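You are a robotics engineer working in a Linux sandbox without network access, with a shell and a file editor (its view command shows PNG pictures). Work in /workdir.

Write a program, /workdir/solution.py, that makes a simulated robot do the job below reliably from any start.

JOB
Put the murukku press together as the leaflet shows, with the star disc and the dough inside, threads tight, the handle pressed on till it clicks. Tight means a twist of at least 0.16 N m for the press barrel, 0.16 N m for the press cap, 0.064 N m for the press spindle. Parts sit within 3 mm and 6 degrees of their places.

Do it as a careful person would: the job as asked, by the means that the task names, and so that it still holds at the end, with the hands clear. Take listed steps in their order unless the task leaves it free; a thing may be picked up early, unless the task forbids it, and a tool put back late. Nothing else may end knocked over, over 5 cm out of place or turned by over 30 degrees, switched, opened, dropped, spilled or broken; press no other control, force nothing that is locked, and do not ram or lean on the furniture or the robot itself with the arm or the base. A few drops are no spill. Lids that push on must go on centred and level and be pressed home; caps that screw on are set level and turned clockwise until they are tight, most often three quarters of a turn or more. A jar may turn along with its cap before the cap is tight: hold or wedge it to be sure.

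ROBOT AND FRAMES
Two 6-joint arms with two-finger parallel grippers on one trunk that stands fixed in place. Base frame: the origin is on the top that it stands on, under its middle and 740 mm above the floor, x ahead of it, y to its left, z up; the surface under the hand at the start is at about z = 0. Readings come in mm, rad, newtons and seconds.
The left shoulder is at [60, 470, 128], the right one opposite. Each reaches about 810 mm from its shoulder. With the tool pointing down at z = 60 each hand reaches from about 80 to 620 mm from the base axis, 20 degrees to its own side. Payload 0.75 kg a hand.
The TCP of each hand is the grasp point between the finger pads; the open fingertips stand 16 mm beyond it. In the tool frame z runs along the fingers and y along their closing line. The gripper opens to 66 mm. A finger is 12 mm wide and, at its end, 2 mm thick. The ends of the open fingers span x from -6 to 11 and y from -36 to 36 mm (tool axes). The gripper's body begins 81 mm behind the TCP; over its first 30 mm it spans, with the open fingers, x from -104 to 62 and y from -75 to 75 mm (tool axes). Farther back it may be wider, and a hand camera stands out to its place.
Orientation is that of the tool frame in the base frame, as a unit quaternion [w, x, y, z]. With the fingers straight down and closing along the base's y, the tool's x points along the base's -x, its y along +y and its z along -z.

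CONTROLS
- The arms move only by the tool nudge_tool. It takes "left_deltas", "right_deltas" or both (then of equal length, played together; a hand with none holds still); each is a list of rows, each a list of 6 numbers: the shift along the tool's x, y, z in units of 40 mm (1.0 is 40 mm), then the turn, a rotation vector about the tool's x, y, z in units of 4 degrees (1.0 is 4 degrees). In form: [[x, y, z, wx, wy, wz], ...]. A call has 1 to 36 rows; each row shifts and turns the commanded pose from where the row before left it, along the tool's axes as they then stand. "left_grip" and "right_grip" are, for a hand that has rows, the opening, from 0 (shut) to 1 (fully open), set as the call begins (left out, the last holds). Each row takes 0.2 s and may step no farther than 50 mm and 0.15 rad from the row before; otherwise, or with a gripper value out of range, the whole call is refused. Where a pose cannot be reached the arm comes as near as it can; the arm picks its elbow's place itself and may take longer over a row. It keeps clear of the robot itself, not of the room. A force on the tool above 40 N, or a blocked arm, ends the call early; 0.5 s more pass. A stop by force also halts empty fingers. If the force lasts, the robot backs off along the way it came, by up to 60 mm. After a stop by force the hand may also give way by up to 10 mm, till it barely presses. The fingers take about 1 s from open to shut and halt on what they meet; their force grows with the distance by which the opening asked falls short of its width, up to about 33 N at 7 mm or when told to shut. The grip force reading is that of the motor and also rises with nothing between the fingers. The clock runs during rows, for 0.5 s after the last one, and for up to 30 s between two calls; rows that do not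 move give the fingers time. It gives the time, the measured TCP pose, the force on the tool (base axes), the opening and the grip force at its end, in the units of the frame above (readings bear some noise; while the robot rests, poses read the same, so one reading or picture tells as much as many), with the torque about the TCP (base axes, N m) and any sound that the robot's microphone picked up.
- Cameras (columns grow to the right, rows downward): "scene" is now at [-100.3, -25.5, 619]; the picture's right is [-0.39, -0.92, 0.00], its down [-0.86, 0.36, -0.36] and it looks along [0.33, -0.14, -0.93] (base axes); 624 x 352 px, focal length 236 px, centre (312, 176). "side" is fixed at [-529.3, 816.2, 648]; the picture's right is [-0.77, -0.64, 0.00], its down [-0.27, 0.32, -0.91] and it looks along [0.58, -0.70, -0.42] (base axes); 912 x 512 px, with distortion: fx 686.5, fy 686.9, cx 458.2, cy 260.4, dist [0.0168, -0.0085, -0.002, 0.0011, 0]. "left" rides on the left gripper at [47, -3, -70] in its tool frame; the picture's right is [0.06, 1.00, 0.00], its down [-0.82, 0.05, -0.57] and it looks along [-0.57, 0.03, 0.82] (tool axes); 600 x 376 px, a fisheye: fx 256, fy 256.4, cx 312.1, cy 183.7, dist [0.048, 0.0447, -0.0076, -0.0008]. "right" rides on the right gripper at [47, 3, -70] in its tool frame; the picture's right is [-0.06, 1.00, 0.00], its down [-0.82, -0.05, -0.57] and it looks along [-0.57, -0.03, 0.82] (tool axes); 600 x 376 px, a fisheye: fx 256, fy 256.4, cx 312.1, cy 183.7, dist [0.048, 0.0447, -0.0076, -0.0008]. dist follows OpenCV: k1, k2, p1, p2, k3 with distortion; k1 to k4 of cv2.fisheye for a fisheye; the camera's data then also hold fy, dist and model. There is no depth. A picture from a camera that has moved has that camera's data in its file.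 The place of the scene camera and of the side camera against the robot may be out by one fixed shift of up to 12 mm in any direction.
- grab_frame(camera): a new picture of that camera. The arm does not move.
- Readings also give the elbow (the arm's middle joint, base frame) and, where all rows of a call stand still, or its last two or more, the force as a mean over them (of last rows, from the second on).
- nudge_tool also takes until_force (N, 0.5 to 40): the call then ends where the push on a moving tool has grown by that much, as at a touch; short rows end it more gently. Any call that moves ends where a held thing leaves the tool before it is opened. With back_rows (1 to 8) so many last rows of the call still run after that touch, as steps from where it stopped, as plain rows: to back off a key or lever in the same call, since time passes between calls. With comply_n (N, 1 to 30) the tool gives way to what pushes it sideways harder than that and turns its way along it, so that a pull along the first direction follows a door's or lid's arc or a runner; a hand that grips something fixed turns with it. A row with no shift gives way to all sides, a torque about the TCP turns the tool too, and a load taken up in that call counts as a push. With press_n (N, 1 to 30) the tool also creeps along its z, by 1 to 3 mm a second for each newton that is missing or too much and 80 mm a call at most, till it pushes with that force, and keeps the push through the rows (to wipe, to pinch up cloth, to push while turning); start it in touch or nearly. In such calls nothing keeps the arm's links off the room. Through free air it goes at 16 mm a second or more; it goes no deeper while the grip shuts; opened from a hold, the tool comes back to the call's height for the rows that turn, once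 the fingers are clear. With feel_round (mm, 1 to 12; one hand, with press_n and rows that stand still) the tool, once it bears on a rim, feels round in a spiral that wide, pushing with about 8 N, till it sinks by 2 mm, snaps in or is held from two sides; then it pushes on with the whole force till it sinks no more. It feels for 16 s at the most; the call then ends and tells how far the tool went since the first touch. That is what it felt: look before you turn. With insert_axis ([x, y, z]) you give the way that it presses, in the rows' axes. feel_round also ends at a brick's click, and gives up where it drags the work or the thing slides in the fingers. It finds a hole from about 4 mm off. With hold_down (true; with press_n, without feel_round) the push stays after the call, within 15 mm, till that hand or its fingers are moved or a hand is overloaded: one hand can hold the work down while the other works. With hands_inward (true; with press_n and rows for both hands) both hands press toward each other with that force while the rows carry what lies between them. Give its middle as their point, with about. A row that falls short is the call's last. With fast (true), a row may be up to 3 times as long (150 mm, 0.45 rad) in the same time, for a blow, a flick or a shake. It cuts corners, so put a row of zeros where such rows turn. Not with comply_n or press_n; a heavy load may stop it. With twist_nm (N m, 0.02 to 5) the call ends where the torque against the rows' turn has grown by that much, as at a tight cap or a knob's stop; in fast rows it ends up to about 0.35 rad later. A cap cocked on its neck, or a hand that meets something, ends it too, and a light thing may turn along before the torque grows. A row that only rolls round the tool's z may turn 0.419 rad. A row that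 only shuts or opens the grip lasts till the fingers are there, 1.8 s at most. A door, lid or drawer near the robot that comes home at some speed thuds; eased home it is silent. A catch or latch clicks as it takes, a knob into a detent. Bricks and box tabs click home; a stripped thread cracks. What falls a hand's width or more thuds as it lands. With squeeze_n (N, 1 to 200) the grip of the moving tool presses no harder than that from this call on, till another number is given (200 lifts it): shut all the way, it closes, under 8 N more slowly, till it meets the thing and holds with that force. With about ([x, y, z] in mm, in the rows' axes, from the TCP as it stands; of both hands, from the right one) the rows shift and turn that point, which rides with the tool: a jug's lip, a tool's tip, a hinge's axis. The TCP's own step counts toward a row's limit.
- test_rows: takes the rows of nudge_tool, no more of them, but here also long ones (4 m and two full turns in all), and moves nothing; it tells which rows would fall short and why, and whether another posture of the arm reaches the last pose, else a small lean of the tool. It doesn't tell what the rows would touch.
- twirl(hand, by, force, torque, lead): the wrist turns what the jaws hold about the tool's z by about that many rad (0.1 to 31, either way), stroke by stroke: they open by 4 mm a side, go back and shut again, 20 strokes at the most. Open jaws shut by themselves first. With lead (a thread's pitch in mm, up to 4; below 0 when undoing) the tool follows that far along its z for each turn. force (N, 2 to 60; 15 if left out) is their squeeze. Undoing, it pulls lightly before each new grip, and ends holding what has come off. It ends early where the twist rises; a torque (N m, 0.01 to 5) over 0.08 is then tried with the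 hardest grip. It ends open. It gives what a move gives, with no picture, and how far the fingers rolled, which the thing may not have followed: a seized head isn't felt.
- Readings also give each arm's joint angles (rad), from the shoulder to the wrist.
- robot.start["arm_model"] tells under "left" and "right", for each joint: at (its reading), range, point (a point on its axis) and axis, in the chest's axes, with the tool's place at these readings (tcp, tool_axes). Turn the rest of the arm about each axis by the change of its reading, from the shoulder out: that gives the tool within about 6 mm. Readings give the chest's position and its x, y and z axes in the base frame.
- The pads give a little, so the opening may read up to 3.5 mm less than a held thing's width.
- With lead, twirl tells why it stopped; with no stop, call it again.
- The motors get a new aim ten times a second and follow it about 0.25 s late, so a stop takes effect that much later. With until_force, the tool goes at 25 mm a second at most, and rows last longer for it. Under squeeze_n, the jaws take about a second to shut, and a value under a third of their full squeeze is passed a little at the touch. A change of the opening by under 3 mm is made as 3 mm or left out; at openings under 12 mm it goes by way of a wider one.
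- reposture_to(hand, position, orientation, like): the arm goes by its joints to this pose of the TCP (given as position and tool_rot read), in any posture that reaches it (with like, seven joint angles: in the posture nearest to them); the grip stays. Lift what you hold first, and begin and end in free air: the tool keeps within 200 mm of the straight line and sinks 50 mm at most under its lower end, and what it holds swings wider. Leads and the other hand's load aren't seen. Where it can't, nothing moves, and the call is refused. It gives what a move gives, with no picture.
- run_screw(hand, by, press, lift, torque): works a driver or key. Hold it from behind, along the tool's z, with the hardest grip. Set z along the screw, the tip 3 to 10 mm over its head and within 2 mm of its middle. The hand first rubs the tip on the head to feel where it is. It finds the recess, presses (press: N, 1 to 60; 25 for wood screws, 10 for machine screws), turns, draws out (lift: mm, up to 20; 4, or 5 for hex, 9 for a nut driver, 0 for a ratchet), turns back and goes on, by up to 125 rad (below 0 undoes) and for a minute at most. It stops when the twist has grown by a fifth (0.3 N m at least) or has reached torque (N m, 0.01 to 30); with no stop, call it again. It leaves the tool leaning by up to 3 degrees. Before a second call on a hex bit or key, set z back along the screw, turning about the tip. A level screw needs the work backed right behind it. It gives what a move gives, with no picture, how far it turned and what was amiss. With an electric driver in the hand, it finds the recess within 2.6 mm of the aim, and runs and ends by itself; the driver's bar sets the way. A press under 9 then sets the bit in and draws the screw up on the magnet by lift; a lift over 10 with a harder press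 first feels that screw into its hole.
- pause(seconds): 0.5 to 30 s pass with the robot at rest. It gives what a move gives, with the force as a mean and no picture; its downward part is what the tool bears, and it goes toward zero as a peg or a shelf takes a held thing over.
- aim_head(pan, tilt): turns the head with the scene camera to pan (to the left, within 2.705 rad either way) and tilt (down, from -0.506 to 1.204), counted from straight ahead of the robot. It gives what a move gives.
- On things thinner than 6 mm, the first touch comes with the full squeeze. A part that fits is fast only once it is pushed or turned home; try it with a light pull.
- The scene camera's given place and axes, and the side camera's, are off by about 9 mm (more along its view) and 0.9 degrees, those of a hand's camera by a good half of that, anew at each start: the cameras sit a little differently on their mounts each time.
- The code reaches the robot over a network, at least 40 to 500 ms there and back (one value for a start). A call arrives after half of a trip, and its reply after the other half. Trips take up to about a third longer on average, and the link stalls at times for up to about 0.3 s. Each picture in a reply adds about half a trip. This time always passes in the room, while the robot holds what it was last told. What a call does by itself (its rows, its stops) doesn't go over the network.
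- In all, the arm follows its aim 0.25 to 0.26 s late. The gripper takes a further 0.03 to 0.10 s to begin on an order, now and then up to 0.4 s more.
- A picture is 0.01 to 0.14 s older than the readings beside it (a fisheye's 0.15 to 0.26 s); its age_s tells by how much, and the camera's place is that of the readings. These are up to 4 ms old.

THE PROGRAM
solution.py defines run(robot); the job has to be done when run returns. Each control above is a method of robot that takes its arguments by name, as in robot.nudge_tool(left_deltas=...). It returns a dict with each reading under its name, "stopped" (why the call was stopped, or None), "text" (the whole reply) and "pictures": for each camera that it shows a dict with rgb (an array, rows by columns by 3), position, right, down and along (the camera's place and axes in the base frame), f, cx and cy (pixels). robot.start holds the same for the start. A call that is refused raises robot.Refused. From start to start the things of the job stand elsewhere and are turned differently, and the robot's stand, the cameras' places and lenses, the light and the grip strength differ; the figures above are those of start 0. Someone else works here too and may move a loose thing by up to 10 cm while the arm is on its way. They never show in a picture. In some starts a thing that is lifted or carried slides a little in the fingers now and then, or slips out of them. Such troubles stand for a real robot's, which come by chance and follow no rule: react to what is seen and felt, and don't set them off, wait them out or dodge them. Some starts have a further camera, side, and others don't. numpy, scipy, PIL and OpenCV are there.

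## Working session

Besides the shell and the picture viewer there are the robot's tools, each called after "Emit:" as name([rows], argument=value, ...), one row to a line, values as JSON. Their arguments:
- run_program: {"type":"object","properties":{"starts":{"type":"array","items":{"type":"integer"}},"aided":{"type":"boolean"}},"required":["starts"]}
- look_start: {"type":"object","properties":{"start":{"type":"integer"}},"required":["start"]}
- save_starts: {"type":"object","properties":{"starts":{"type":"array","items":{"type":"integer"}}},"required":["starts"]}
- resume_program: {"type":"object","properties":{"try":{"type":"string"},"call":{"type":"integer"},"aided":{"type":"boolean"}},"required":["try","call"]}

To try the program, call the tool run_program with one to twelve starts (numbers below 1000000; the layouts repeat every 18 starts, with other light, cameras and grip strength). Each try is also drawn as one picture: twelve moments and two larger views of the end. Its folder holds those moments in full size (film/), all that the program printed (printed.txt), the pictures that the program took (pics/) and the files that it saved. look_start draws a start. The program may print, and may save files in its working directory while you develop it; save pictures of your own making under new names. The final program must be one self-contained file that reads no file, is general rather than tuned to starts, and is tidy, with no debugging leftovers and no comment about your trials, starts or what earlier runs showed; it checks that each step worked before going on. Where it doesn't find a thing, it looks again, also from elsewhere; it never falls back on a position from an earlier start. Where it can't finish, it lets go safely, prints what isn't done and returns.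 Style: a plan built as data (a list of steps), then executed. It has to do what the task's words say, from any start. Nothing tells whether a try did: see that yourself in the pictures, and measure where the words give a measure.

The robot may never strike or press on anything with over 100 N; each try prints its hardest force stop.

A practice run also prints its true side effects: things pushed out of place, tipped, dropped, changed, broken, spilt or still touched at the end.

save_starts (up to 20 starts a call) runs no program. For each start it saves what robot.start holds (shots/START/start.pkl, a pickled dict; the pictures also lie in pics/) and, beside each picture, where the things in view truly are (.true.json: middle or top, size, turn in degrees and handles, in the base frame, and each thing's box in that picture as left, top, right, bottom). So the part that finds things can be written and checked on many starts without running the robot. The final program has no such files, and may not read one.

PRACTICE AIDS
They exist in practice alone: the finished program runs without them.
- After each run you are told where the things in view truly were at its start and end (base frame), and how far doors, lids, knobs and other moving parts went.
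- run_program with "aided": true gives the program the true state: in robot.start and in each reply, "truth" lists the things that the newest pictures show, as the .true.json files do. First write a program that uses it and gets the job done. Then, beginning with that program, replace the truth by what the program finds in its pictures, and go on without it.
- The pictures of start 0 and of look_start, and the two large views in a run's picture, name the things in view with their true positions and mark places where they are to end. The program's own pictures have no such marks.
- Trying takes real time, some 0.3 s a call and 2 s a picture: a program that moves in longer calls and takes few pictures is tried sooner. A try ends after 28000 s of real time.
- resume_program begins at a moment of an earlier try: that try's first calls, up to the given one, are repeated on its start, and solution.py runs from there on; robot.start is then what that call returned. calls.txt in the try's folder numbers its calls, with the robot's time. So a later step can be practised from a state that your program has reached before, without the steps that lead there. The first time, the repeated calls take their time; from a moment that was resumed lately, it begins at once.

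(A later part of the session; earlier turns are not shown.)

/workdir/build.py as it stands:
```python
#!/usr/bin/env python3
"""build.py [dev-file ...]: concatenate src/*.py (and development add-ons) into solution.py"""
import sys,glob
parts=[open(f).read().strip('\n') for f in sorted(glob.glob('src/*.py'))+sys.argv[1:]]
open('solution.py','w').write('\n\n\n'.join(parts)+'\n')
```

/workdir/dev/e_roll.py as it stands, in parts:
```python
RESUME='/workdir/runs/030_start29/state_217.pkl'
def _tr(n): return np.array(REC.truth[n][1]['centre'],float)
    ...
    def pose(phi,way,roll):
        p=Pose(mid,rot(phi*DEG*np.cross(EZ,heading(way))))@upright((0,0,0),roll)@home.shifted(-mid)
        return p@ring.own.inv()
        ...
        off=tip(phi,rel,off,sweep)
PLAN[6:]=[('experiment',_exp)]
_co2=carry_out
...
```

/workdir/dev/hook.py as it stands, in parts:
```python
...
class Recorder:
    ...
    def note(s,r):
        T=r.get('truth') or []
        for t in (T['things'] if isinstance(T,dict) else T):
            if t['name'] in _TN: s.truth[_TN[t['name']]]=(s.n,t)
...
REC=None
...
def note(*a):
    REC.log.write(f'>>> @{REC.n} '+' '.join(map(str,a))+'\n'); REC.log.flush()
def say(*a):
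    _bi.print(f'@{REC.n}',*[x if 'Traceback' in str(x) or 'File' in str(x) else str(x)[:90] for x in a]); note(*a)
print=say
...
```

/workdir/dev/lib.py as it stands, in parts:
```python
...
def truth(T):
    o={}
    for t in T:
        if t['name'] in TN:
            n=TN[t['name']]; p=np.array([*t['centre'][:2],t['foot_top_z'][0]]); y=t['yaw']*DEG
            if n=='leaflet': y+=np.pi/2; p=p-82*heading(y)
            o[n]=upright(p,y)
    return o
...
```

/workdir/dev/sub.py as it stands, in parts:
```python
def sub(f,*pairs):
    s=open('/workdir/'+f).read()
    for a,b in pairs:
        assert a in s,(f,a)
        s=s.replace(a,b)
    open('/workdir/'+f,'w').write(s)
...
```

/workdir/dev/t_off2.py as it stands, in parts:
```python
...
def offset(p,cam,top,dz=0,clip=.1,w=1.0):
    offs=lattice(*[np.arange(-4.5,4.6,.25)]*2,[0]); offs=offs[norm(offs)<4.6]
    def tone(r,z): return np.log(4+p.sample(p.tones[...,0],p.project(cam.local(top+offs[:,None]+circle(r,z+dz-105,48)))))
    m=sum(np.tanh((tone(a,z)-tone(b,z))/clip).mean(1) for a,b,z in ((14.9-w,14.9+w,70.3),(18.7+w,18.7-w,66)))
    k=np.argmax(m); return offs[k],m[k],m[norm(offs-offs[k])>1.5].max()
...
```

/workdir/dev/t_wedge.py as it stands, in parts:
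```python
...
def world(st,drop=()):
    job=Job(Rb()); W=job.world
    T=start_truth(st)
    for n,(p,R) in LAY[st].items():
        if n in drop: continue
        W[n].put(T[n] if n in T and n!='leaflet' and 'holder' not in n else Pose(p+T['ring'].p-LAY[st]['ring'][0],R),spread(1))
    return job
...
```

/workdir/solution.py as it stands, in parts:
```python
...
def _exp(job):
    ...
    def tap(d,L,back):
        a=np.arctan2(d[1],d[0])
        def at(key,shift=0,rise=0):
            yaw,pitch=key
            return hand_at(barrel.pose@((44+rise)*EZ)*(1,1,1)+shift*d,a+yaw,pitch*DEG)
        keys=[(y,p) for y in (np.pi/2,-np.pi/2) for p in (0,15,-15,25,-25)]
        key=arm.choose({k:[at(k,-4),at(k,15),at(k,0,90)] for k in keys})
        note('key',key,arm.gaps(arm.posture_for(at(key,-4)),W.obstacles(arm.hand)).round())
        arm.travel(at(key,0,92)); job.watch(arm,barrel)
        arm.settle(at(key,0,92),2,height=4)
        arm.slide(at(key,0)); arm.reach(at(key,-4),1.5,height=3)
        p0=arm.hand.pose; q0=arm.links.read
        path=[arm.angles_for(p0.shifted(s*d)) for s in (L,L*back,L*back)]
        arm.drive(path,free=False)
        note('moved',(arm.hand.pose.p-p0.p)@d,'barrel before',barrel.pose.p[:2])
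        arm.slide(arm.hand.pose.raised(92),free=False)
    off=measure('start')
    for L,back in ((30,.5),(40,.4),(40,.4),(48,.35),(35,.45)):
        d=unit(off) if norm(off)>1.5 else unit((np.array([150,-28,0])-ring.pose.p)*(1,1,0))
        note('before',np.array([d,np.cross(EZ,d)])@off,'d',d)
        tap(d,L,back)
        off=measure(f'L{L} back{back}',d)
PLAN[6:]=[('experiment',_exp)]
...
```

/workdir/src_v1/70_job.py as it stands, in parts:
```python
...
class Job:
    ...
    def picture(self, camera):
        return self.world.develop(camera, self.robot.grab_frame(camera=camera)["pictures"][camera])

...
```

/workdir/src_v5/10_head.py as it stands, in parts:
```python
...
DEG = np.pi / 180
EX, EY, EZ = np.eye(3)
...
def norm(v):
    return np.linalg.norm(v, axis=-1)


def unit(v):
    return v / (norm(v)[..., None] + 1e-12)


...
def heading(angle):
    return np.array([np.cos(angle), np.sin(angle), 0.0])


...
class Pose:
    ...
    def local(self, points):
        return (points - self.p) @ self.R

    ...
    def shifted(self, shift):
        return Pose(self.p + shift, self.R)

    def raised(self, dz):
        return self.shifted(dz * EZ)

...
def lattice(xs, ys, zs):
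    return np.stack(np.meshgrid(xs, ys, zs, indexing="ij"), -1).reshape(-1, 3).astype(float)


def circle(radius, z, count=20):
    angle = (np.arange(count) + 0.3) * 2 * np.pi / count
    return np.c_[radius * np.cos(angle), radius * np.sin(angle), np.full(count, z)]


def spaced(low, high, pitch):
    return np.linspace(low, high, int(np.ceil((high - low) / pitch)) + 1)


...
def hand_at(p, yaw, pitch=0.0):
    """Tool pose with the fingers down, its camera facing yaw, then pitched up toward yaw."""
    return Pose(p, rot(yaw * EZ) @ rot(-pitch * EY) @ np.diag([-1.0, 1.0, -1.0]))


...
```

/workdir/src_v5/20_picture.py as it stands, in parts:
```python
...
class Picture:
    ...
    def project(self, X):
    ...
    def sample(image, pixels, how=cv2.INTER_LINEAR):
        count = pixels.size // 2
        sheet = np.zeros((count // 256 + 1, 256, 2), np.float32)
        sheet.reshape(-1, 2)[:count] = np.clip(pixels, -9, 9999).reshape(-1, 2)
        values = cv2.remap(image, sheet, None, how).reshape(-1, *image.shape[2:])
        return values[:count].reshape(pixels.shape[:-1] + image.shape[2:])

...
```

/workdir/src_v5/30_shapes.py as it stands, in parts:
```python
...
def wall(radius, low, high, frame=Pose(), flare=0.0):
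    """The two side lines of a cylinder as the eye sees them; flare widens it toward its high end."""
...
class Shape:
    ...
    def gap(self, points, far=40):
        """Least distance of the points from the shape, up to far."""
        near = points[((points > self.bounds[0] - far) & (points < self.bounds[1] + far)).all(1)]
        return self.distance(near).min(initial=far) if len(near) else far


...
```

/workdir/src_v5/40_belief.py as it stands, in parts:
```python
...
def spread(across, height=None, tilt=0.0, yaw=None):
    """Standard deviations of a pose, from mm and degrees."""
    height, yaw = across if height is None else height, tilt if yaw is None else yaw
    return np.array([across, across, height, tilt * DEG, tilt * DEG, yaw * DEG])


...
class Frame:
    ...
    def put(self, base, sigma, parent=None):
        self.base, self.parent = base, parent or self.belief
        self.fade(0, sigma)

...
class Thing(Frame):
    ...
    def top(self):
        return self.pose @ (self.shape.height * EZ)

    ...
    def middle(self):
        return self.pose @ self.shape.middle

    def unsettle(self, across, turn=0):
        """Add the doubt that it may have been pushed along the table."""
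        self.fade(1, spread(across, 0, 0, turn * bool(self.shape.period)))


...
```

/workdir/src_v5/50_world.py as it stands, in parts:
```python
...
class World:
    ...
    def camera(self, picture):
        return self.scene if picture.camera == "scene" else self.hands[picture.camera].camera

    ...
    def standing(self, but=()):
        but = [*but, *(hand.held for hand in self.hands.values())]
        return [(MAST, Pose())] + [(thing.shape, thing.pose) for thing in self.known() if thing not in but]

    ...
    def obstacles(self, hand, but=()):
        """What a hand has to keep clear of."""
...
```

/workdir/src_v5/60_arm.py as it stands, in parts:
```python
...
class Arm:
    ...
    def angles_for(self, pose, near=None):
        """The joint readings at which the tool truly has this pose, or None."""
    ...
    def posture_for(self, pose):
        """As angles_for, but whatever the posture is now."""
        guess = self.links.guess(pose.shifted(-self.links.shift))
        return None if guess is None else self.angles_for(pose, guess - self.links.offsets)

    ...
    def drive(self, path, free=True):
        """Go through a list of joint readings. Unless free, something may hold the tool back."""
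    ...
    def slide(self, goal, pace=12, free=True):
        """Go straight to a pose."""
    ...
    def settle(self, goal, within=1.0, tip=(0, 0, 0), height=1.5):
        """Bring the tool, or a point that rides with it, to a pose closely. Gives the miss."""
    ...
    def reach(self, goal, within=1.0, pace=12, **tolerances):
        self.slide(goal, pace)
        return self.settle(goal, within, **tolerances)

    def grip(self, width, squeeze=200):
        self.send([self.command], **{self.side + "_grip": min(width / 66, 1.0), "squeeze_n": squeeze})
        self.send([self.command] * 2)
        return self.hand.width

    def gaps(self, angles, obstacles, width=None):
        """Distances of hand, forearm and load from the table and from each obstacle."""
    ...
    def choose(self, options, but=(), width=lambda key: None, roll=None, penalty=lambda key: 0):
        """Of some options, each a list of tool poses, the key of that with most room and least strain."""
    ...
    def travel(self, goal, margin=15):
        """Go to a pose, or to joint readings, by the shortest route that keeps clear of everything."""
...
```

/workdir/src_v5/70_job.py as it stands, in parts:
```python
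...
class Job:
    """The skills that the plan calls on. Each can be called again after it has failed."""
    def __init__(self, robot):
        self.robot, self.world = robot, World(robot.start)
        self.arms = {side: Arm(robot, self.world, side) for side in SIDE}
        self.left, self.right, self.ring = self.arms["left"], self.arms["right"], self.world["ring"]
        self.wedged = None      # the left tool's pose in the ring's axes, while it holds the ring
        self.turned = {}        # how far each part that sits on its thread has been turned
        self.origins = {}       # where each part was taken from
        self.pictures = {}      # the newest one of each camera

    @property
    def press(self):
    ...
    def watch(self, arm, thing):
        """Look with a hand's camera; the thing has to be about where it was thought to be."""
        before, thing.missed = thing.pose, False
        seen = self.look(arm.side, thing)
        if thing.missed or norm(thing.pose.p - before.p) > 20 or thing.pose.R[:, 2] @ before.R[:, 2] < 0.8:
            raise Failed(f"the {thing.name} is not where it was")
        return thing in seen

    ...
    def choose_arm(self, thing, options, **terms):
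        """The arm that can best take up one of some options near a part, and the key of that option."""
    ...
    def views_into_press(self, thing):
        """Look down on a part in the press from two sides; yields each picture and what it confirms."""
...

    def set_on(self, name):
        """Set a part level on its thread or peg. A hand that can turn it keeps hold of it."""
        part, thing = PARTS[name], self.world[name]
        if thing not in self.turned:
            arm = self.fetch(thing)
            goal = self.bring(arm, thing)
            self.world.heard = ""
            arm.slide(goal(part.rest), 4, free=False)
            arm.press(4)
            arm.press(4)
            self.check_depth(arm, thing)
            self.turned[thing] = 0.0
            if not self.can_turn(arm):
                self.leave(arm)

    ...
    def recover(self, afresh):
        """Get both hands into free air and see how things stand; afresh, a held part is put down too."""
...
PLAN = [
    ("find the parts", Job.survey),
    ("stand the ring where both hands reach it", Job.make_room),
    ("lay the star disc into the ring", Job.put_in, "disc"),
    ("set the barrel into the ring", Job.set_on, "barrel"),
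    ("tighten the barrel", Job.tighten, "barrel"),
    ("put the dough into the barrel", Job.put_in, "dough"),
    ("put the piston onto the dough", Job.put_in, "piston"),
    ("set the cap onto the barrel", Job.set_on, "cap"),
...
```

```bash
cd /workdir && cat > dev/e_tap.py <<'E'
RESUME='/workdir/runs/030_start29/state_217.pkl'
TAPS=((30,.5),(40,.4),(40,.4),(48,.35),(35,.45))
def _tr(n): return np.array(REC.truth[n][1]['centre'],float)
def dough_offset(self,picture):
    shifts=lattice(*[spaced(-4.5,4.5,.25)]*2,[0]); shifts=shifts[norm(shifts)<4.5]
    eye,foot=self.world.camera(picture).pose,self.world['barrel'].top-105*EZ
    def tone(r,z): return np.log(4+picture.sample(picture.tones[...,0],picture.project(eye.local(foot+shifts[:,None]+circle(r,z,48)))))
    m=sum(np.tanh((tone(a,z)-tone(b,z))/.2).mean(1) for a,b,z in ((14.2,15.6,70),(19.4,18,66)))
    return shifts[np.argmax(m)]
def _exp(job):
    W=job.world; ring,barrel,dough=W['ring'],W['barrel'],W['dough']; arm=job.left
    arm.grip(66); home=ring.pose.p
    def measure(tag,d=EX):
        ring.unsettle(8,6)
        pic,seen=next(job.views_into_press(dough))
        t=(_tr('dough')-_tr('barrel')); e=dough_offset(job,pic); M=np.array([d,np.cross(EZ,d)])
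        note('M',tag,'true',M@t,'r%.1f'%norm(t[:2]),'est',M@e,'r%.1f'%norm(e[:2]),barrel in seen,'barrel',_tr('barrel')[:2],'tilt',REC.truth['barrel'][1]['tilt'],'yaw',REC.truth['barrel'][1]['yaw'])
        return e*(1,1,0)
    def tap(d,L,back):
        a=np.arctan2(d[1],d[0])
        def at(key,shift=0,rise=0):
            yaw,pitch=key
            return hand_at(barrel.pose@((41+rise)*EZ)+shift*d,a+yaw,pitch*DEG)
        keys=[(y,p) for y in (np.pi/2,-np.pi/2) for p in (10,25)]
        key=arm.choose({k:[at(k,-4),at(k,25),at(k,0,90)] for k in keys},job.press)
        note('key',key,arm.gaps(arm.posture_for(at(key,-4)),W.obstacles(arm.hand)).round())
        arm.travel(at(key,0,92)); job.watch(arm,barrel)
        arm.settle(at(key,0,92),2,height=4)
        arm.slide(at(key,0)); arm.reach(at(key,-4),1.5,height=3)
        p0=arm.hand.pose; q0=arm.links.read
        path=[arm.angles_for(p0.shifted(s*d)) for s in (L,L*back,L*back)]
        arm.drive(path,free=False)
        note('moved',(arm.hand.pose.p-p0.p)@d,'barrel before',barrel.pose.p[:2])
        ring.put(ring.pose.shifted(arm.hand.pose.p*(1,1,0)-p0.p*(1,1,0)-4*d),spread(5,.3,.2,6))
        arm.slide(arm.hand.pose.raised(92),free=False)
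    off=measure('start')
    for L,back in TAPS:
        d=unit(off) if norm(off)>1.5 else unit((home-ring.pose.p)*(1,1,0))
        note('before',np.array([d,np.cross(EZ,d)])@off,'d',d)
        tap(d,L,back)
        off=measure(f'L{L} back{back}',d)
PLAN[6:]=[('experiment',_exp)]
_co2=carry_out
def carry_out(job,title,*a):
    try: _exp(job)
    except Failed as e: say(e)
    return True
E
./build.py dev/hook.py dev/e_tap.py && python -c "import solution"
```

```text
(no output)
```

Emit:
resume_program(try="030_start29", call=217, aided=true)

```text
start 29: the program ran to its end; ended at 583 s after 37 calls; force stops 0; side effects: none; picture: runs/035_start29/film.png
truly, at the start (base frame, mm): press foot ring middle [158.0, -60.0, 12.0], turned -87.0 degrees; star disc middle [30.0, 230.0, 28.0], turned -91.0 degrees; roll of dough middle [281.0, 225.0, 40.0], turned -61.0 degrees; press piston middle [16.0, -155.0, 16.0], turned -115.0 degrees; press barrel middle [209.0, 74.0, 53.0], turned -66.0 degrees; press cap middle [-8.0, -297.0, 13.0], turned -78.0 degrees; press spindle middle [206.0, -201.0, 63.0], turned -103.0 degrees; press handle middle [179.0, -313.0, 28.0], turned -103.0 degrees; murukku press leaflet middle [427.0, -145.0, 133.0], turned -87.0 degrees; steel saucer middle [281.0, 225.0, 6.0], turned -61.0 degrees; spindle holder middle [189.0, -274.0, 19.0], turned -103.0 degrees; ribbon disc middle [29.0, 147.0, 28.0], turned -91.0 degrees; disc holder middle [30.0, 230.0, 13.0], turned -91.0 degrees; fine-hole disc middle [32.0, 313.0, 28.0], turned -91.0 degrees
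truly, at the end (base frame, mm): press foot ring middle [145.0, -26.0, 12.0], turned 75.0 degrees; roll of dough middle [144.0, -24.0, 42.0], turned -120.0 degrees; press piston middle [16.0, -155.0, 16.0], turned -115.0 degrees; press barrel middle [145.0, -26.0, 60.0], turned -78.0 degrees; press cap middle [-8.0, -297.0, 13.0], turned -78.0 degrees; press spindle middle [206.0, -201.0, 63.0], turned -103.0 degrees; press handle middle [179.0, -313.0, 28.0], turned -103.0 degrees; ribbon disc middle [29.0, 147.0, 28.0], turned -91.0 degrees; spindle holder middle [189.0, -274.0, 19.0], turned -103.0 degrees; disc holder middle [30.0, 230.0, 13.0], turned -91.0 degrees; steel saucer middle [281.0, 225.0, 6.0], turned -61.0 degrees; murukku press leaflet middle [427.0, -145.0, 133.0], turned -87.0 degrees; fine-hole disc middle [32.0, 313.0, 28.0], turned -91.0 degrees
@253 False)
    ~~~~~~~~~^^^^^^^^^^^^^^^^^
  File "solution.py", line 1381, in drive
    stopped = self.send(commands[1:])
  File "solution.py", line 1320, in send
    self.take_in(self.robot.nudge_tool(**{self.side + "_deltas": rows[:36]}, **options))
                 ~~~~~~~~~~~~~~~~~~~~~^^^^^^^^^^^^^^^^^^^^^^^^^^^^^^^^^^^^^^^^^^^^^^^^^
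  File "solution.py", line 2443, in f
    try: r=getattr(s.real,name)(**k)
           ~~~~~~~~~~~~~~~~~~~~^^^^^
           ~~~~~~~~~~~~^^
Refused: row 1 steps farther than a row can; nothing moved
```

```bash
cd /workdir && grep '>>>' runs/035_start29/calls.log | cut -c1-200
```

```text
>>> @221 M start true [-2.  2.] r2.8 est [-1.8  1.8] r2.5 True barrel [153. -28.] tilt 0 yaw -77.0
>>> @221 before [2.5 0. ] d [-0.7  0.7  0. ]
>>> @221 key (1.5707963267948966, 10) [31. 40. 15. 24.  4.  8. 40. 40. 40. 40. 40. 40. 40. 40. 40. 40. 40.]
>>> @226 moved 14.084700217867205 barrel before [152.3 -25.7]
>>> @229 M L30 back0.5 true [2.1 0.7] r2.2 est [1.6 1.6] r2.2 True barrel [149. -24.] tilt 0 yaw -78.0
>>> @229 before [2.2 0. ] d [-1.  0.  0.]
>>> @229 key (1.5707963267948966, 10) [30. 40. 15. 24.  4.  8. 40. 40. 40. 40. 40. 40. 40. 40. 40. 40. 40.]
>>> @237 moved 16.661604531589727 barrel before [148.3 -20. ]
>>> @240 M L40 back0.4 true [-2. -2.] r2.8 est [-1. -1.] r1.4 True barrel [136. -24.] tilt 0 yaw -79.0
>>> @240 before [0.7 1.2] d [ 1.  -0.2 -0. ]
>>> @240 key (-1.5707963267948966, 10) [31. 20. 15. 24.  4. 12. 40. 40. 40. 40. 40. 40. 40. 40. 40. 40. 40.]
>>> @245 moved 13.565935034443642 barrel before [135.6 -20.8]
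>>> @248 M L40 back0.4 true [-1.5  1.7] r2.2 est [-0.2  1. ] r1.0 True barrel [145. -26.] tilt 0 yaw -78.0
>>> @248 before [-0.3  1. ] d [ 1.  -0.3 -0. ]
>>> @248 key (-1.5707963267948966, 10) [31. 27. 15. 24.  4. 12. 40. 40. 40. 40. 40. 40. 40. 40. 40. 40. 40.]
>>> @253 False)
```

```bash
cd /workdir && cat dev/sub.py && python - <<'E'
import sys; sys.path.insert(0,'dev')
from sub import *
sub('src/70_job.py',
('''    def set_on(self, name):''','''    def dough_offset(self):
        """How far the dough stands off the barrel's axis, going by the dark bevel round its top."""
        shifts = lattice(*[spaced(-4.5, 4.5, 0.25)] * 2, [0])
        shifts, barrel, contrast = shifts[norm(shifts) < 4.5], self.world["barrel"], 0
        for picture, _ in self.views_into_press(self.world["dough"]):
            eye, feet = self.world.camera(picture).pose, barrel.top - barrel.shape.height * EZ + shifts[:, None]
            for light, dark, height in ((14.2, 15.6, 70), (19.4, 18, 66)):
                pixels = [picture.project(eye.local(feet + circle(radius, height, 48))) for radius in (light, dark)]
                tones = [np.log(4 + picture.sample(picture.tones[..., 0], at)) for at in pixels]
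                contrast += np.tanh(5 * (tones[0] - tones[1])).mean(1)
        return shifts[np.argmax(contrast)]

    def tap(self, toward, length):
        """Reach down round the barrel and give it a short tap, so that the dough slides the other way."""
        barrel, around = self.world["barrel"], self.world.standing(self.press)

        def goal(key, shift, rise=0):
            way, facing, pitch = key
            return hand_at(barrel.pose @ ((41 + rise) * EZ) + shift * heading(way), way + facing, pitch)

        def clear(way):
            swept = np.vstack([self.ring.pose.shifted(s * heading(way)) @ self.ring.shape.surface for s in (-7, 9)])
            return all(shape.gap(at.local(swept)) > 0 for shape, at in around)

        ways = filter(clear, toward + np.array([0, 20, -20, 40, -40]) * DEG)
        keys = itertools.product(ways, (np.pi / 2, -np.pi / 2), (10 * DEG, 25 * DEG))
        options = {key: [goal(key, -14), goal(key, 17), goal(key, 0, 92)] for key in keys}
        arm, key = self.choose_arm(self.world["dough"], options, but=self.press, width=lambda _: 66,
                                   penalty=lambda key: 60 * abs(key[0] - toward))
        arm.grip(66)
        arm.travel(goal(key, 0, 92))
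        self.watch(arm, barrel)
        arm.settle(goal(key, 0, 92), 2, height=4)
        arm.slide(goal(key, 0))
        arm.slide(goal(key, -14), 5, free=False)
        start = arm.hand.pose
        arm.drive([arm.angles_for(start.shifted(share * length * heading(key[0]))) for share in (1, 0.4, 0.4)], False)
        for shift, rise, pace in ((-8, 0, 5), (0, 0, 8), (0, 92, 12)):
            arm.slide(goal(key, shift, rise), pace, free=False)
        self.ring.unsettle(4, 4)

    def centre_dough(self):
        """The dough has some play in the barrel, and may have landed against its wall."""
        while norm(offset := self.dough_offset()) > 2.1:
            if not self.taps:
                print(f"The dough stays {norm(offset):.1f} mm off the middle.")
                return
            self.tap(np.arctan2(offset[1], offset[0]), self.taps.pop(0))

    def set_on(self, name):'''),
('''        self.pictures = {}      # the newest one of each camera
''','''        self.pictures = {}      # the newest one of each camera
        self.taps = [38, 40, 42, 44, 44]    # the strokes still to be tried on the dough
'''),
('''    ("put the piston onto the dough"''','''    ("have the dough stand in the middle", Job.centre_dough),
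    ("put the piston onto the dough"'''))
E
cat > dev/e_tap.py <<'E'
def _tr(n): return np.array(REC.truth[n][1]['centre'],float)
def _exp(job):
    rng=np.random.default_rng(int(abs(job.ring.pose.p[0]*100)))
    off=job.dough_offset(); t0=_tr('dough')-_tr('barrel')
    for L in (38,38,42,34,38,42,38,34):
        a=np.arctan2(off[1],off[0]) if norm(off)>1.2 else rng.uniform(-3.14,3.14); d=heading(a); M=np.array([d,np.cross(EZ,d)]); b0=_tr('barrel')
        try: job.tap(a,L)
        except Failed as e: say(e); job.recover(False)
        new=job.dough_offset(); t1=_tr('dough')-_tr('barrel')
        note('TAP',L,'dir',round(a/DEG),'est',M@off,M@new,'true',M@t0,M@t1,'slid %.1f %.1f'%((off-new)@d,(t0-t1)@d),'press',M@(_tr('barrel')-b0),'tilt',REC.truth['barrel'][1]['tilt'])
        off,t0=new,t1
PLAN[6:]=[('experiment',_exp)]
E
./build.py dev/hook.py dev/e_tap.py && python -c "import solution"
```

```text
def sub(f,*pairs):
    s=open('/workdir/'+f).read()
    for a,b in pairs:
        assert a in s,(f,a)
        s=s.replace(a,b)
    open('/workdir/'+f,'w').write(s)
def cut(f,a,b,new):
    s=open('/workdir/'+f).read(); i=s.index(a); j=s.index(b,i) if b else len(s)
    open('/workdir/'+f,'w').write(s[:i]+new+s[j:])
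```

Emit:
run_program(starts=[21,22,23,25], aided=true)

```text
start 21: the program ran to its end; ended at 1062 s after 468 calls; force stops 0; side effects: none; picture: runs/036_start21/film.png
truly, at the start (base frame, mm): press foot ring middle [128.0, -50.0, 12.0], turned -119.0 degrees; star disc middle [-23.0, 195.0, 28.0], turned -93.0 degrees; roll of dough middle [250.0, 226.0, 40.0], turned -81.0 degrees; press piston middle [14.0, -170.0, 16.0], turned -53.0 degrees; press barrel middle [246.0, 67.0, 53.0], turned -115.0 degrees; press cap middle [65.0, -296.0, 13.0], turned -79.0 degrees; press spindle middle [203.0, -189.0, 63.0], turned -65.0 degrees; press handle middle [251.0, -293.0, 28.0], turned -65.0 degrees; murukku press leaflet middle [461.0, -68.0, 133.0], turned -97.0 degrees; steel saucer middle [250.0, 226.0, 6.0], turned -81.0 degrees; spindle holder middle [234.0, -257.0, 19.0], turned -65.0 degrees; ribbon disc middle [-28.0, 112.0, 28.0], turned -93.0 degrees; disc holder middle [-23.0, 195.0, 13.0], turned -93.0 degrees; fine-hole disc middle [-18.0, 278.0, 28.0], turned -93.0 degrees
truly, at the end (base frame, mm): press foot ring middle [141.0, -19.0, 12.0], turned -120.0 degrees; star disc middle [142.0, -20.0, 6.0], turned -65.0 degrees; roll of dough middle [141.0, -19.0, 42.0], turned -131.0 degrees; press piston middle [14.0, -170.0, 16.0], turned -53.0 degrees; press barrel middle [141.0, -19.0, 60.0], turned -132.0 degrees; press cap middle [65.0, -296.0, 13.0], turned -79.0 degrees; press spindle middle [203.0, -189.0, 63.0], turned -65.0 degrees; press handle middle [251.0, -293.0, 28.0], turned -65.0 degrees; spindle holder middle [234.0, -257.0, 19.0], turned -65.0 degrees; ribbon disc middle [-28.0, 112.0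, 28.0], turned -93.0 degrees; disc holder middle [-23.0, 195.0, 13.0], turned -93.0 degrees; steel saucer middle [250.0, 226.0, 6.0], turned -81.0 degrees; murukku press leaflet middle [461.0, -68.0, 133.0], turned -97.0 degrees; fine-hole disc middle [-18.0, 278.0, 28.0], turned -93.0 degrees
@249 experiment: row 1 steps farther than a row can; nothing moved
@294 experiment: row 1 steps farther than a row can; nothing moved
@340 experiment: row 1 steps farther than a row can; nothing moved
@465 The press is assembled.

start 22: the program ran to its end; ended at 1523 s after 692 calls; force stops 0; side effects: none; picture: runs/036_start22/film.png
truly, at the start (base frame, mm): press foot ring middle [185.0, -57.0, 12.0], turned -95.0 degrees; star disc middle [34.0, 225.0, 28.0], turned -70.0 degrees; roll of dough middle [221.0, 305.0, 40.0], turned -75.0 degrees; press piston middle [54.0, -99.0, 16.0], turned -81.0 degrees; press barrel middle [202.0, 116.0, 53.0], turned -98.0 degrees; press cap middle [-37.0, -284.0, 13.0], turned -77.0 degrees; press spindle middle [248.0, -217.0, 63.0], turned -119.0 degrees; press handle middle [192.0, -317.0, 28.0], turned -119.0 degrees; murukku press leaflet middle [447.0, 79.0, 133.0], turned -81.0 degrees; steel saucer middle [221.0, 305.0, 6.0], turned -75.0 degrees; spindle holder middle [211.0, -282.0, 19.0], turned -119.0 degrees; ribbon disc middle [63.0, 148.0, 28.0], turned -70.0 degrees; disc holder middle [34.0, 225.0, 13.0], turned -70.0 degrees; fine-hole disc middle [5.0, 303.0, 28.0], turned -70.0 degrees
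truly, at the end (base frame, mm): press foot ring middle [179.0, -19.0, 12.0], turned -97.0 degrees; star disc middle [179.0, -20.0, 6.0], turned -41.0 degrees; roll of dough middle [179.0, -20.0, 42.0], turned -60.0 degrees; press piston middle [54.0, -99.0, 16.0], turned -81.0 degrees; press barrel middle [179.0, -19.0, 60.0], turned -110.0 degrees; press cap middle [-37.0, -284.0, 13.0], turned -77.0 degrees; press spindle middle [248.0, -217.0, 63.0], turned -119.0 degrees; press handle middle [192.0, -317.0, 28.0], turned -119.0 degrees; spindle holder middle [211.0, -282.0, 19.0], turned -119.0 degrees; steel saucer middle [221.0, 305.0, 6.0], turned -75.0 degrees; ribbon disc middle [63.0, 148.0, 28.0], turned -70.0 degrees; fine-hole disc middle [5.0, 303.0, 28.0], turned -70.0 degrees; disc holder middle [34.0, 225.0, 13.0], turned -70.0 degrees; murukku press leaflet middle [447.0, 79.0, 133.0], turned -81.0 degrees
@302 experiment: row 1 steps farther than a row can; nothing moved
@348 experiment: row 1 steps farther than a row can; nothing moved
@392 experiment: row 1 steps farther than a row can; nothing moved
@410 experiment: row 1 steps farther than a row can; nothing moved
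@428 experiment: row 1 steps farther than a row can; nothing moved
@473 experiment: row 1 steps farther than a row can; nothing moved
@551 experiment: row 1 steps farther than a row can; nothing moved
@597 experiment: row 1 steps farther than a row can; nothing moved
@628 experiment: row 1 steps farther than a row can; nothing moved
@674 experiment: row 1 steps farther than a row can; nothing moved
@682 Not done: experiment

start 23: the program ran to its end; ended at 1089 s after 547 calls; force stops 0; side effects: none; picture: runs/036_start23/film.png
truly, at the start (base frame, mm): press foot ring middle [183.0, -13.0, 12.0], turned -96.0 degrees; star disc middle [-18.0, 197.0, 28.0], turned -83.0 degrees; roll of dough middle [170.0, 299.0, 40.0], turned -117.0 degrees; press piston middle [76.0, -54.0, 16.0], turned -98.0 degrees; press barrel middle [221.0, 130.0, 53.0], turned -79.0 degrees; press cap middle [8.0, -241.0, 13.0], turned -61.0 degrees; press spindle middle [214.0, -138.0, 63.0], turned -89.0 degrees; press handle middle [216.0, -253.0, 28.0], turned -89.0 degrees; murukku press leaflet middle [432.0, -117.0, 133.0], turned -105.0 degrees; spindle holder middle [215.0, -213.0, 19.0], turned -89.0 degrees; steel saucer middle [170.0, 299.0, 6.0], turned -117.0 degrees; ribbon disc middle [-8.0, 114.0, 28.0], turned -83.0 degrees
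truly, at the end (base frame, mm): press foot ring middle [170.0, 10.0, 12.0], turned -114.0 degrees; star disc middle [170.0, 10.0, 6.0], turned -61.0 degrees; roll of dough middle [170.0, 10.0, 42.0], turned -137.0 degrees; press piston middle [76.0, -54.0, 16.0], turned -98.0 degrees; press barrel middle [170.0, 10.0, 60.0], turned -121.0 degrees; press cap middle [8.0, -241.0, 13.0], turned -61.0 degrees; press spindle middle [214.0, -138.0, 63.0], turned -89.0 degrees; press handle middle [216.0, -253.0, 28.0], turned -89.0 degrees; ribbon disc middle [-8.0, 114.0, 28.0], turned -83.0 degrees; spindle holder middle [215.0, -213.0, 19.0], turned -89.0 degrees; murukku press leaflet middle [432.0, -117.0, 133.0], turned -105.0 degrees; disc holder middle [-18.0, 197.0, 13.0], turned -83.0 degrees; steel saucer middle [170.0, 299.0, 6.0], turned -117.0 degrees; fine-hole disc middle [-27.0, 279.0, 28.0], turned -83.0 degrees
@81 set the barrel into the ring: the barrel did not go in
@281 experiment: row 1 steps farther than a row can; nothing moved
@327 experiment: row 1 steps farther than a row can; nothing moved
@373 experiment: row 1 steps farther than a row can; nothing moved
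@417 experiment: row 1 steps farther than a row can; nothing moved
@543 The press is assembled.

start 25: the program ran to its end; ended at 851 s after 391 calls; force stops 0; side effects: none; picture: runs/036_start25/film.png
truly, at the start (base frame, mm): press foot ring middle [111.0, -32.0, 12.0], turned -115.0 degrees; star disc middle [-32.0, 216.0, 28.0], turned -100.0 degrees; roll of dough middle [272.0, 318.0, 40.0], turned -103.0 degrees; press piston middle [-9.0, -157.0, 16.0], turned -120.0 degrees; press barrel middle [80.0, 126.0, 53.0], turned -85.0 degrees; press cap middle [-4.0, -250.0, 13.0], turned -113.0 degrees; press spindle middle [123.0, -159.0, 63.0], turned -98.0 degrees; press handle middle [108.0, -273.0, 28.0], turned -98.0 degrees; murukku press leaflet middle [304.0, -102.0, 133.0], turned -90.0 degrees; steel saucer middle [272.0, 318.0, 6.0], turned -103.0 degrees; spindle holder middle [113.0, -233.0, 19.0], turned -98.0 degrees; ribbon disc middle [-46.0, 134.0, 28.0], turned -100.0 degrees; fine-hole disc middle [-17.0, 297.0, 28.0], turned -100.0 degrees
truly, at the end (base frame, mm): press foot ring middle [116.0, -36.0, 12.0], turned -142.0 degrees; star disc middle [115.0, -37.0, 6.0], turned -67.0 degrees; roll of dough middle [117.0, -36.0, 42.0], turned -173.0 degrees; press piston middle [-9.0, -157.0, 16.0], turned -120.0 degrees; press barrel middle [116.0, -36.0, 60.0], turned -109.0 degrees; press cap middle [-4.0, -250.0, 13.0], turned -113.0 degrees; press spindle middle [123.0, -159.0, 63.0], turned -98.0 degrees; press handle middle [108.0, -273.0, 28.0], turned -98.0 degrees; murukku press leaflet middle [304.0, -102.0, 133.0], turned -90.0 degrees; spindle holder middle [113.0, -233.0, 19.0],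 turned -98.0 degrees; ribbon disc middle [-46.0, 134.0, 28.0], turned -100.0 degrees; disc holder middle [-31.0, 216.0, 13.0], turned -100.0 degrees; fine-hole disc middle [-17.0, 297.0, 28.0], turned -100.0 degrees; steel saucer middle [272.0, 318.0, 6.0], turned -103.0 degrees
@220 experiment: row 1 steps farther than a row can; nothing moved
@265 experiment: row 1 steps farther than a row can; nothing moved
@389 The press is assembled.
```

```bash
cd /workdir && grep -h '>>> .*TAP' runs/036_start*/calls.log | cut -c5-200
```

```text
@229 TAP 38 dir 68 est [2.7 0. ] [ 2.6 -0.3] true [ 3.5 -0.7] [3.2 0.2] slid 0.1 0.4 press [ 3.9 -1.7] tilt 0
@243 TAP 38 dir 61 est [ 2.6 -0. ] [ 2.8 -0.4] true [3.1 0.6] [ 2.7 -0.8] slid -0.2 0.4 press [ 3.6 -0.3] tilt 0
@273 TAP 38 dir 50 est [ 2. -0.] [2.4 1. ] true [2.2 0.5] [ 2.8 -0.3] slid -0.4 -0.6 press [ 3.5 -1. ] tilt 0
@288 TAP 38 dir 73 est [ 2.6 -0. ] [ 1.7 -0.5] true [ 2.5 -1.3] [ 1.2 -0.7] slid 0.9 1.2 press [ 4.4 -0.8] tilt 0
@319 TAP 38 dir 119 est [-0.2  0.1] [ 1.  -0.3] true [ 0.9 -0.5] [ 0.4 -1.4] slid -1.2 0.5 press [1.8 1.3] tilt 0
@334 TAP 38 dir -48 est [-0.9  0.5] [-0.6  1.2] true [-0.1  1.4] [-0.7  0.7] slid -0.3 0.7 press [2.  2.2] tilt 0
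@364 TAP 38 dir -2 est [ 0.3 -0.5] [-0.1  2. ] true [1. 1.] [-0.1  2. ] slid 0.3 1.0 press [5.  0.2] tilt 0
@378 TAP 38 dir 90 est [2. 0.] [1.5 0.3] true [2. 0.] [1. 0.] slid 0.5 1.0 press [2. 1.] tilt 0
@392 TAP 42 dir 99 est [1.5 0. ] [ 0.5 -0.1] true [ 1.  -0.2] [ 1.  -0.2] slid 1.0 0.0 press [ 2.  -0.3] tilt 0
@406 TAP 34 dir 131 est [ 0.4 -0.3] [1.1 0.1] true [ 0.8 -0.6] [0. 0.] slid -0.7 0.8 press [0.6 0.8] tilt 0
@421 TAP 38 dir 56 est [0.2 1. ] [-0.5  0.3] true [0. 0.] [0. 0.] slid 0.7 0.0 press [ 3.9 -2.2] tilt 0
@435 TAP 42 dir -69 est [ 0.1 -0.6] [-1.2 -1.1] true [0. 0.] [-0.9  0.4] slid 1.3 0.9 press [ 3.2 -0.2] tilt 0
@450 TAP 38 dir 153 est [1.7 0. ] [1.  0.2] true [ 0.4 -0.9] [-0.9 -0.4] slid 0.7 1.3 press [3.6 1.8] tilt 0
@465 TAP 34 dir 29 est [-0.7  0.7] [-0.1 -0.2] true [ 0.9 -0.5] [0. 0.] slid -0.6 0.9 press [ 4.  -1.1] tilt 0
@237 TAP 38 dir 90 est [2. 0.] [2. 0.] true [2. 0.] [2. 0.] slid 0.0 0.0 press [ 2. -1.] tilt 0
@252 TAP 38 dir 90 est [2. 0.] [1.5 0. ] true [2. 0.] [2. 0.] slid 0.5 0.0 press [ 0. -1.] tilt 0
@266 TAP 42 dir 90 est [1.5 0. ] [0.8 0.3] true [2. 0.] [1. 0.] slid 0.8 1.0 press [3. 1.] tilt 0
@281 TAP 34 dir -57 est [-0.8  0.2] [-1.2  0.5] true [-0.8  0.5] [-1.4 -0.3] slid 0.4 0.5 press [-1.1  1.9] tilt 0
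@296 TAP 38 dir 101 est [ 1.3 -0. ] [0.3 0.2] true [1.2 0.8] [0. 0.] slid 1.0 1.2 press [0.2 1. ] tilt 0
@327 TAP 38 dir -108 est [ 1.6 -0. ] [-1.1  0.2] true [0. 0.] [-1.3  0.6] slid 2.7 1.3 press [ 0.3 -0.9] tilt 0
@341 TAP 38 dir 32 est [1.  0.6] [0.1 0.6] true [1.4 0.3] [0. 0.] slid 0.9 1.4 press [ 5.3 -1. ] tilt 0
@372 TAP 38 dir 45 est [-0.2  0.5] [-0.2  0.5] true [0. 0.] [-0.7  0.7] slid 0.0 0.7 press [ 2.1 -2.1] tilt 0
@386 TAP 38 dir -30 est [-0.6 -0. ] [-1.  -0.3] true [-0.9 -0.5] [-0.9 -0.5] slid 0.4 0.0 press [1.2 1.9] tilt 0
@452 TAP 38 dir 52 est [-0.3  0.4] [-0.6  0.8] true [-0.6  0.8] [-0.6  0.8] slid 0.3 0.0 press [ 1.9 -2.4] tilt 0
@467 TAP 38 dir -132 est [ 0.7 -0.7] [-0.  -0.7] true [ 0.7 -0.7] [ 0.7 -0.7] slid 0.7 0.0 press [ 2.7 -1.6] tilt 0
@497 TAP 38 dir 122 est [2.4 0. ] [ 0.6 -0.1] true [0. 0.] [0. 0.] slid 1.8 0.0 press [1.4 0.3] tilt 0
@513 TAP 38 dir 44 est [0.2 0.5] [-0.5  0.5] true [0. 0.] [0. 0.] slid 0.7 0.0 press [ 1.4 -1.4] tilt 0
@527 TAP 42 dir 97 est [0.1 0.7] [0.4 1. ] true [0. 0.] [-1.   0.1] slid -0.3 1.0 press [ 2.8 -1.4] tilt 0
@542 TAP 34 dir 114 est [0.6 0.8] [0.5 1.1] true [-0.9  0.4] [-0.9  0.4] slid 0.1 0.0 press [1.7 1.4] tilt 0
@575 TAP 38 dir 125 est [-0.7  0.8] [-0.7  1.1] true [-0.2  1.4] [-1.6  1.2] slid 0.1 1.4 press [0.6 0.8] tilt 0
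@590 TAP 38 dir -112 est [ 1.3 -0. ] [0.7 0.8] true [1.9 0.7] [1.9 0.7] slid 0.6 0.0 press [ 1.7 -1.5] tilt 0
@622 TAP 38 dir -90 est [ 3. -0.] [1.  0.5] true [ 1. -0.] [1. 1.] slid 2.0 -0.0 press [-1. -1.] tilt 0
@653 TAP 38 dir -55 est [1.  0.2] [ 0.9 -0. ] true [ 2.2 -0.3] [ 0.8 -0.6] slid 0.1 1.4 press [4.2 0.8] tilt 0
@667 TAP 38 dir -31 est [ 0.8 -0.4] [ 0.5 -0.9] true [ 0.5 -0.9] [ 0.5 -0.9] slid 0.3 0.0 press [-1.   1.7] tilt 0
@215 TAP 38 dir 131 est [ 2.3 -0. ] [2.1 0.2] true [2.8 0.2] [1.4 0.1] slid 0.2 1.4 press [4.9 1.1] tilt 0
@230 TAP 38 dir 135 est [2.1 0. ] [ 1.6 -0.2] true [1.4 0. ] [1.4 0. ] slid 0.5 0.0 press [2.8 1.4] tilt 0
@244 TAP 42 dir 129 est [ 1.6 -0. ] [ 1.2 -0. ] true [1.4 0.2] [0.6 0.8] slid 0.4 0.8 press [4.2 0.5] tilt 0
@259 TAP 34 dir 127 est [1.2 0. ] [ 0.9 -0. ] true [0.6 0.8] [0. 0.] slid 0.3 0.6 press [3.4 1.2] tilt 0
@274 TAP 38 dir -113 est [-0.5 -0.7] [-0.1 -0.3] true [0. 0.] [ 0.4 -0.9] slid -0.4 -0.4 press [-1.8 -0.8] tilt 0
@305 TAP 38 dir -139 est [ 0.  -0.4] [-1.2 -0.3] true [ 0.1 -1.4] [-0.7 -0.8] slid 1.2 0.8 press [ 4.3 -1.1] tilt 0
@320 TAP 38 dir 53 est [1.2 0. ] [0.6 0.1] true [0.8 0.6] [0.8 0.6] slid 0.7 0.0 press [ 2.8 -0.4] tilt 0
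@351 TAP 38 dir -81 est [-0.7  0.1] [-0.7  0.1] true [-1.   0.2] [-1.   0.2] slid 0.0 0.0 press [0. 0.] tilt 0
@366 TAP 38 dir -23 est [-0.3  0.7] [-0.8  0.5] true [-0.4  0.9] [-1.3  0.5] slid 0.5 0.9 press [3.7 1.6] tilt 0
@397 TAP 38 dir 67 est [0.1 0.3] [0.6 0.5] true [0.9 0.4] [0.5 1.3] slid -0.5 0.4 press [ 3.9 -1.6] tilt 0
@411 TAP 38 dir -121 est [-0.5 -0.6] [-0.5 -0.6] true [-0.3 -1.4] [-0.9 -0.5] slid 0.0 0.5 press [ 1.9 -1.2] tilt 0
@441 TAP 38 dir 115 est [1.  0.4] [ 0.8 -0.1] true [ 0.9 -0.4] [ 0.9 -0.4] slid 0.2 0.0 press [2.2 0.1] tilt 0
@456 TAP 38 dir -6 est [-0.3  0.7] [-0.3  0.5] true [-0.1  1. ] [-1.1  0.9] slid -0.0 1.0 press [5.  0.5] tilt 0
@470 TAP 42 dir 109 est [0.6 0.1] [-0.2  0.1] true [1.3 0.6] [0.3 0.9] slid 0.8 0.9 press [ 3.2 -0. ] tilt 0
@485 TAP 34 dir -28 est [ 0.1 -0.2] [-0.4 -0.8] true [-0.9 -0.5] [-0.9 -0.5] slid 0.5 0.0 press [1.8 0.9] tilt 0
@500 TAP 38 dir 25 est [-0.9 -0.1] [-1.   0.2] true [-0.9  0.4] [-1.8  0.8] slid 0.1 0.9 press [ 4.  -0.8] tilt 0
@514 TAP 42 dir -65 est [-0.2 -1. ] [-0.8 -1. ] true [-0.9 -1.8] [-0.4 -0.9] slid 0.6 -0.4 press [0. 0.] tilt 0
@529 TAP 38 dir 169 est [ 1.3 -0. ] [0.8 1.2] true [1.  0.2] [-0.2  1. ] slid 0.5 1.2 press [3.9 0.8] tilt 0
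@543 TAP 34 dir -135 est [ 1.4 -0. ] [ 0.4 -0.4] true [0.7 0.7] [0. 0.] slid 1.1 0.7 press [ 0.7 -0.7] tilt 0
@200 TAP 38 dir 45 est [2.5 0. ] [2.7 0.2] true [2.8 0. ] [2.8 0. ] slid -0.2 0.0 press [ 1.4 -1.4] tilt 0
@214 TAP 38 dir 49 est [ 2.7 -0. ] [2.1 0.2] true [ 2.8 -0.2] [ 2.1 -0.8] slid 0.5 0.8 press [ 4.  -3.1] tilt 0
@245 TAP 38 dir -90 est [ 2. -0.] [-1.5  0.8] true [-2.  1.] [-2.  2.] slid 3.5 -0.0 press [1. 1.] tilt 0
@259 TAP 38 dir 63 est [1.7 0. ] [ 2.  -0.7] true [ 2.7 -0.9] [ 1.3 -0.4] slid -0.3 1.3 press [ 3.1 -1.8] tilt 0
@290 TAP 38 dir 84 est [2.3 0. ] [ 2. -0.] true [ 1.2 -1.9] [ 2.1 -0.8] slid 0.2 -0.9 press [ 1.1 -0.9] tilt 0
@304 TAP 38 dir 83 est [2. 0.] [ 1.4 -0.8] true [ 2.1 -0.7] [ 1.1 -0.9] slid 0.7 1.0 press [ 1.1 -0.9] tilt 0
@318 TAP 42 dir 51 est [1.6 0. ] [ 0.7 -0.4] true [ 1.4 -0.2] [ 1.4 -0.2] slid 0.9 0.0 press [ 2.8 -0.3] tilt 0
@332 TAP 34 dir -170 est [-0.8 -0.1] [-1.1 -0.3] true [-1.2 -0.8] [-1.   0.2] slid 0.3 -0.2 press [ 3.  -0.5] tilt 0
@346 TAP 38 dir -5 est [1.  0.6] [0.7 1.1] true [1.  0.1] [0.9 1.1] slid 0.3 0.1 press [ 2.1 -0.8] tilt 0
@360 TAP 42 dir 53 est [1.2 0. ] [ 1.1 -0.1] true [ 1.4 -0.2] [ 1.4 -0.2] slid 0.2 0.0 press [ 2.8 -0.4] tilt 0
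@374 TAP 38 dir -163 est [-0.9 -0.5] [-1.2 -0.4] true [-1.2 -0.7] [-1.2 -0.7] slid 0.2 0.0 press [ 1.9 -0.6] tilt 0
@389 TAP 34 dir 37 est [1.2 0. ] [0.1 0.2] true [1.4 0.2] [ 0.8 -0.6] slid 1.1 0.6 press [ 3. -1.] tilt 0
```

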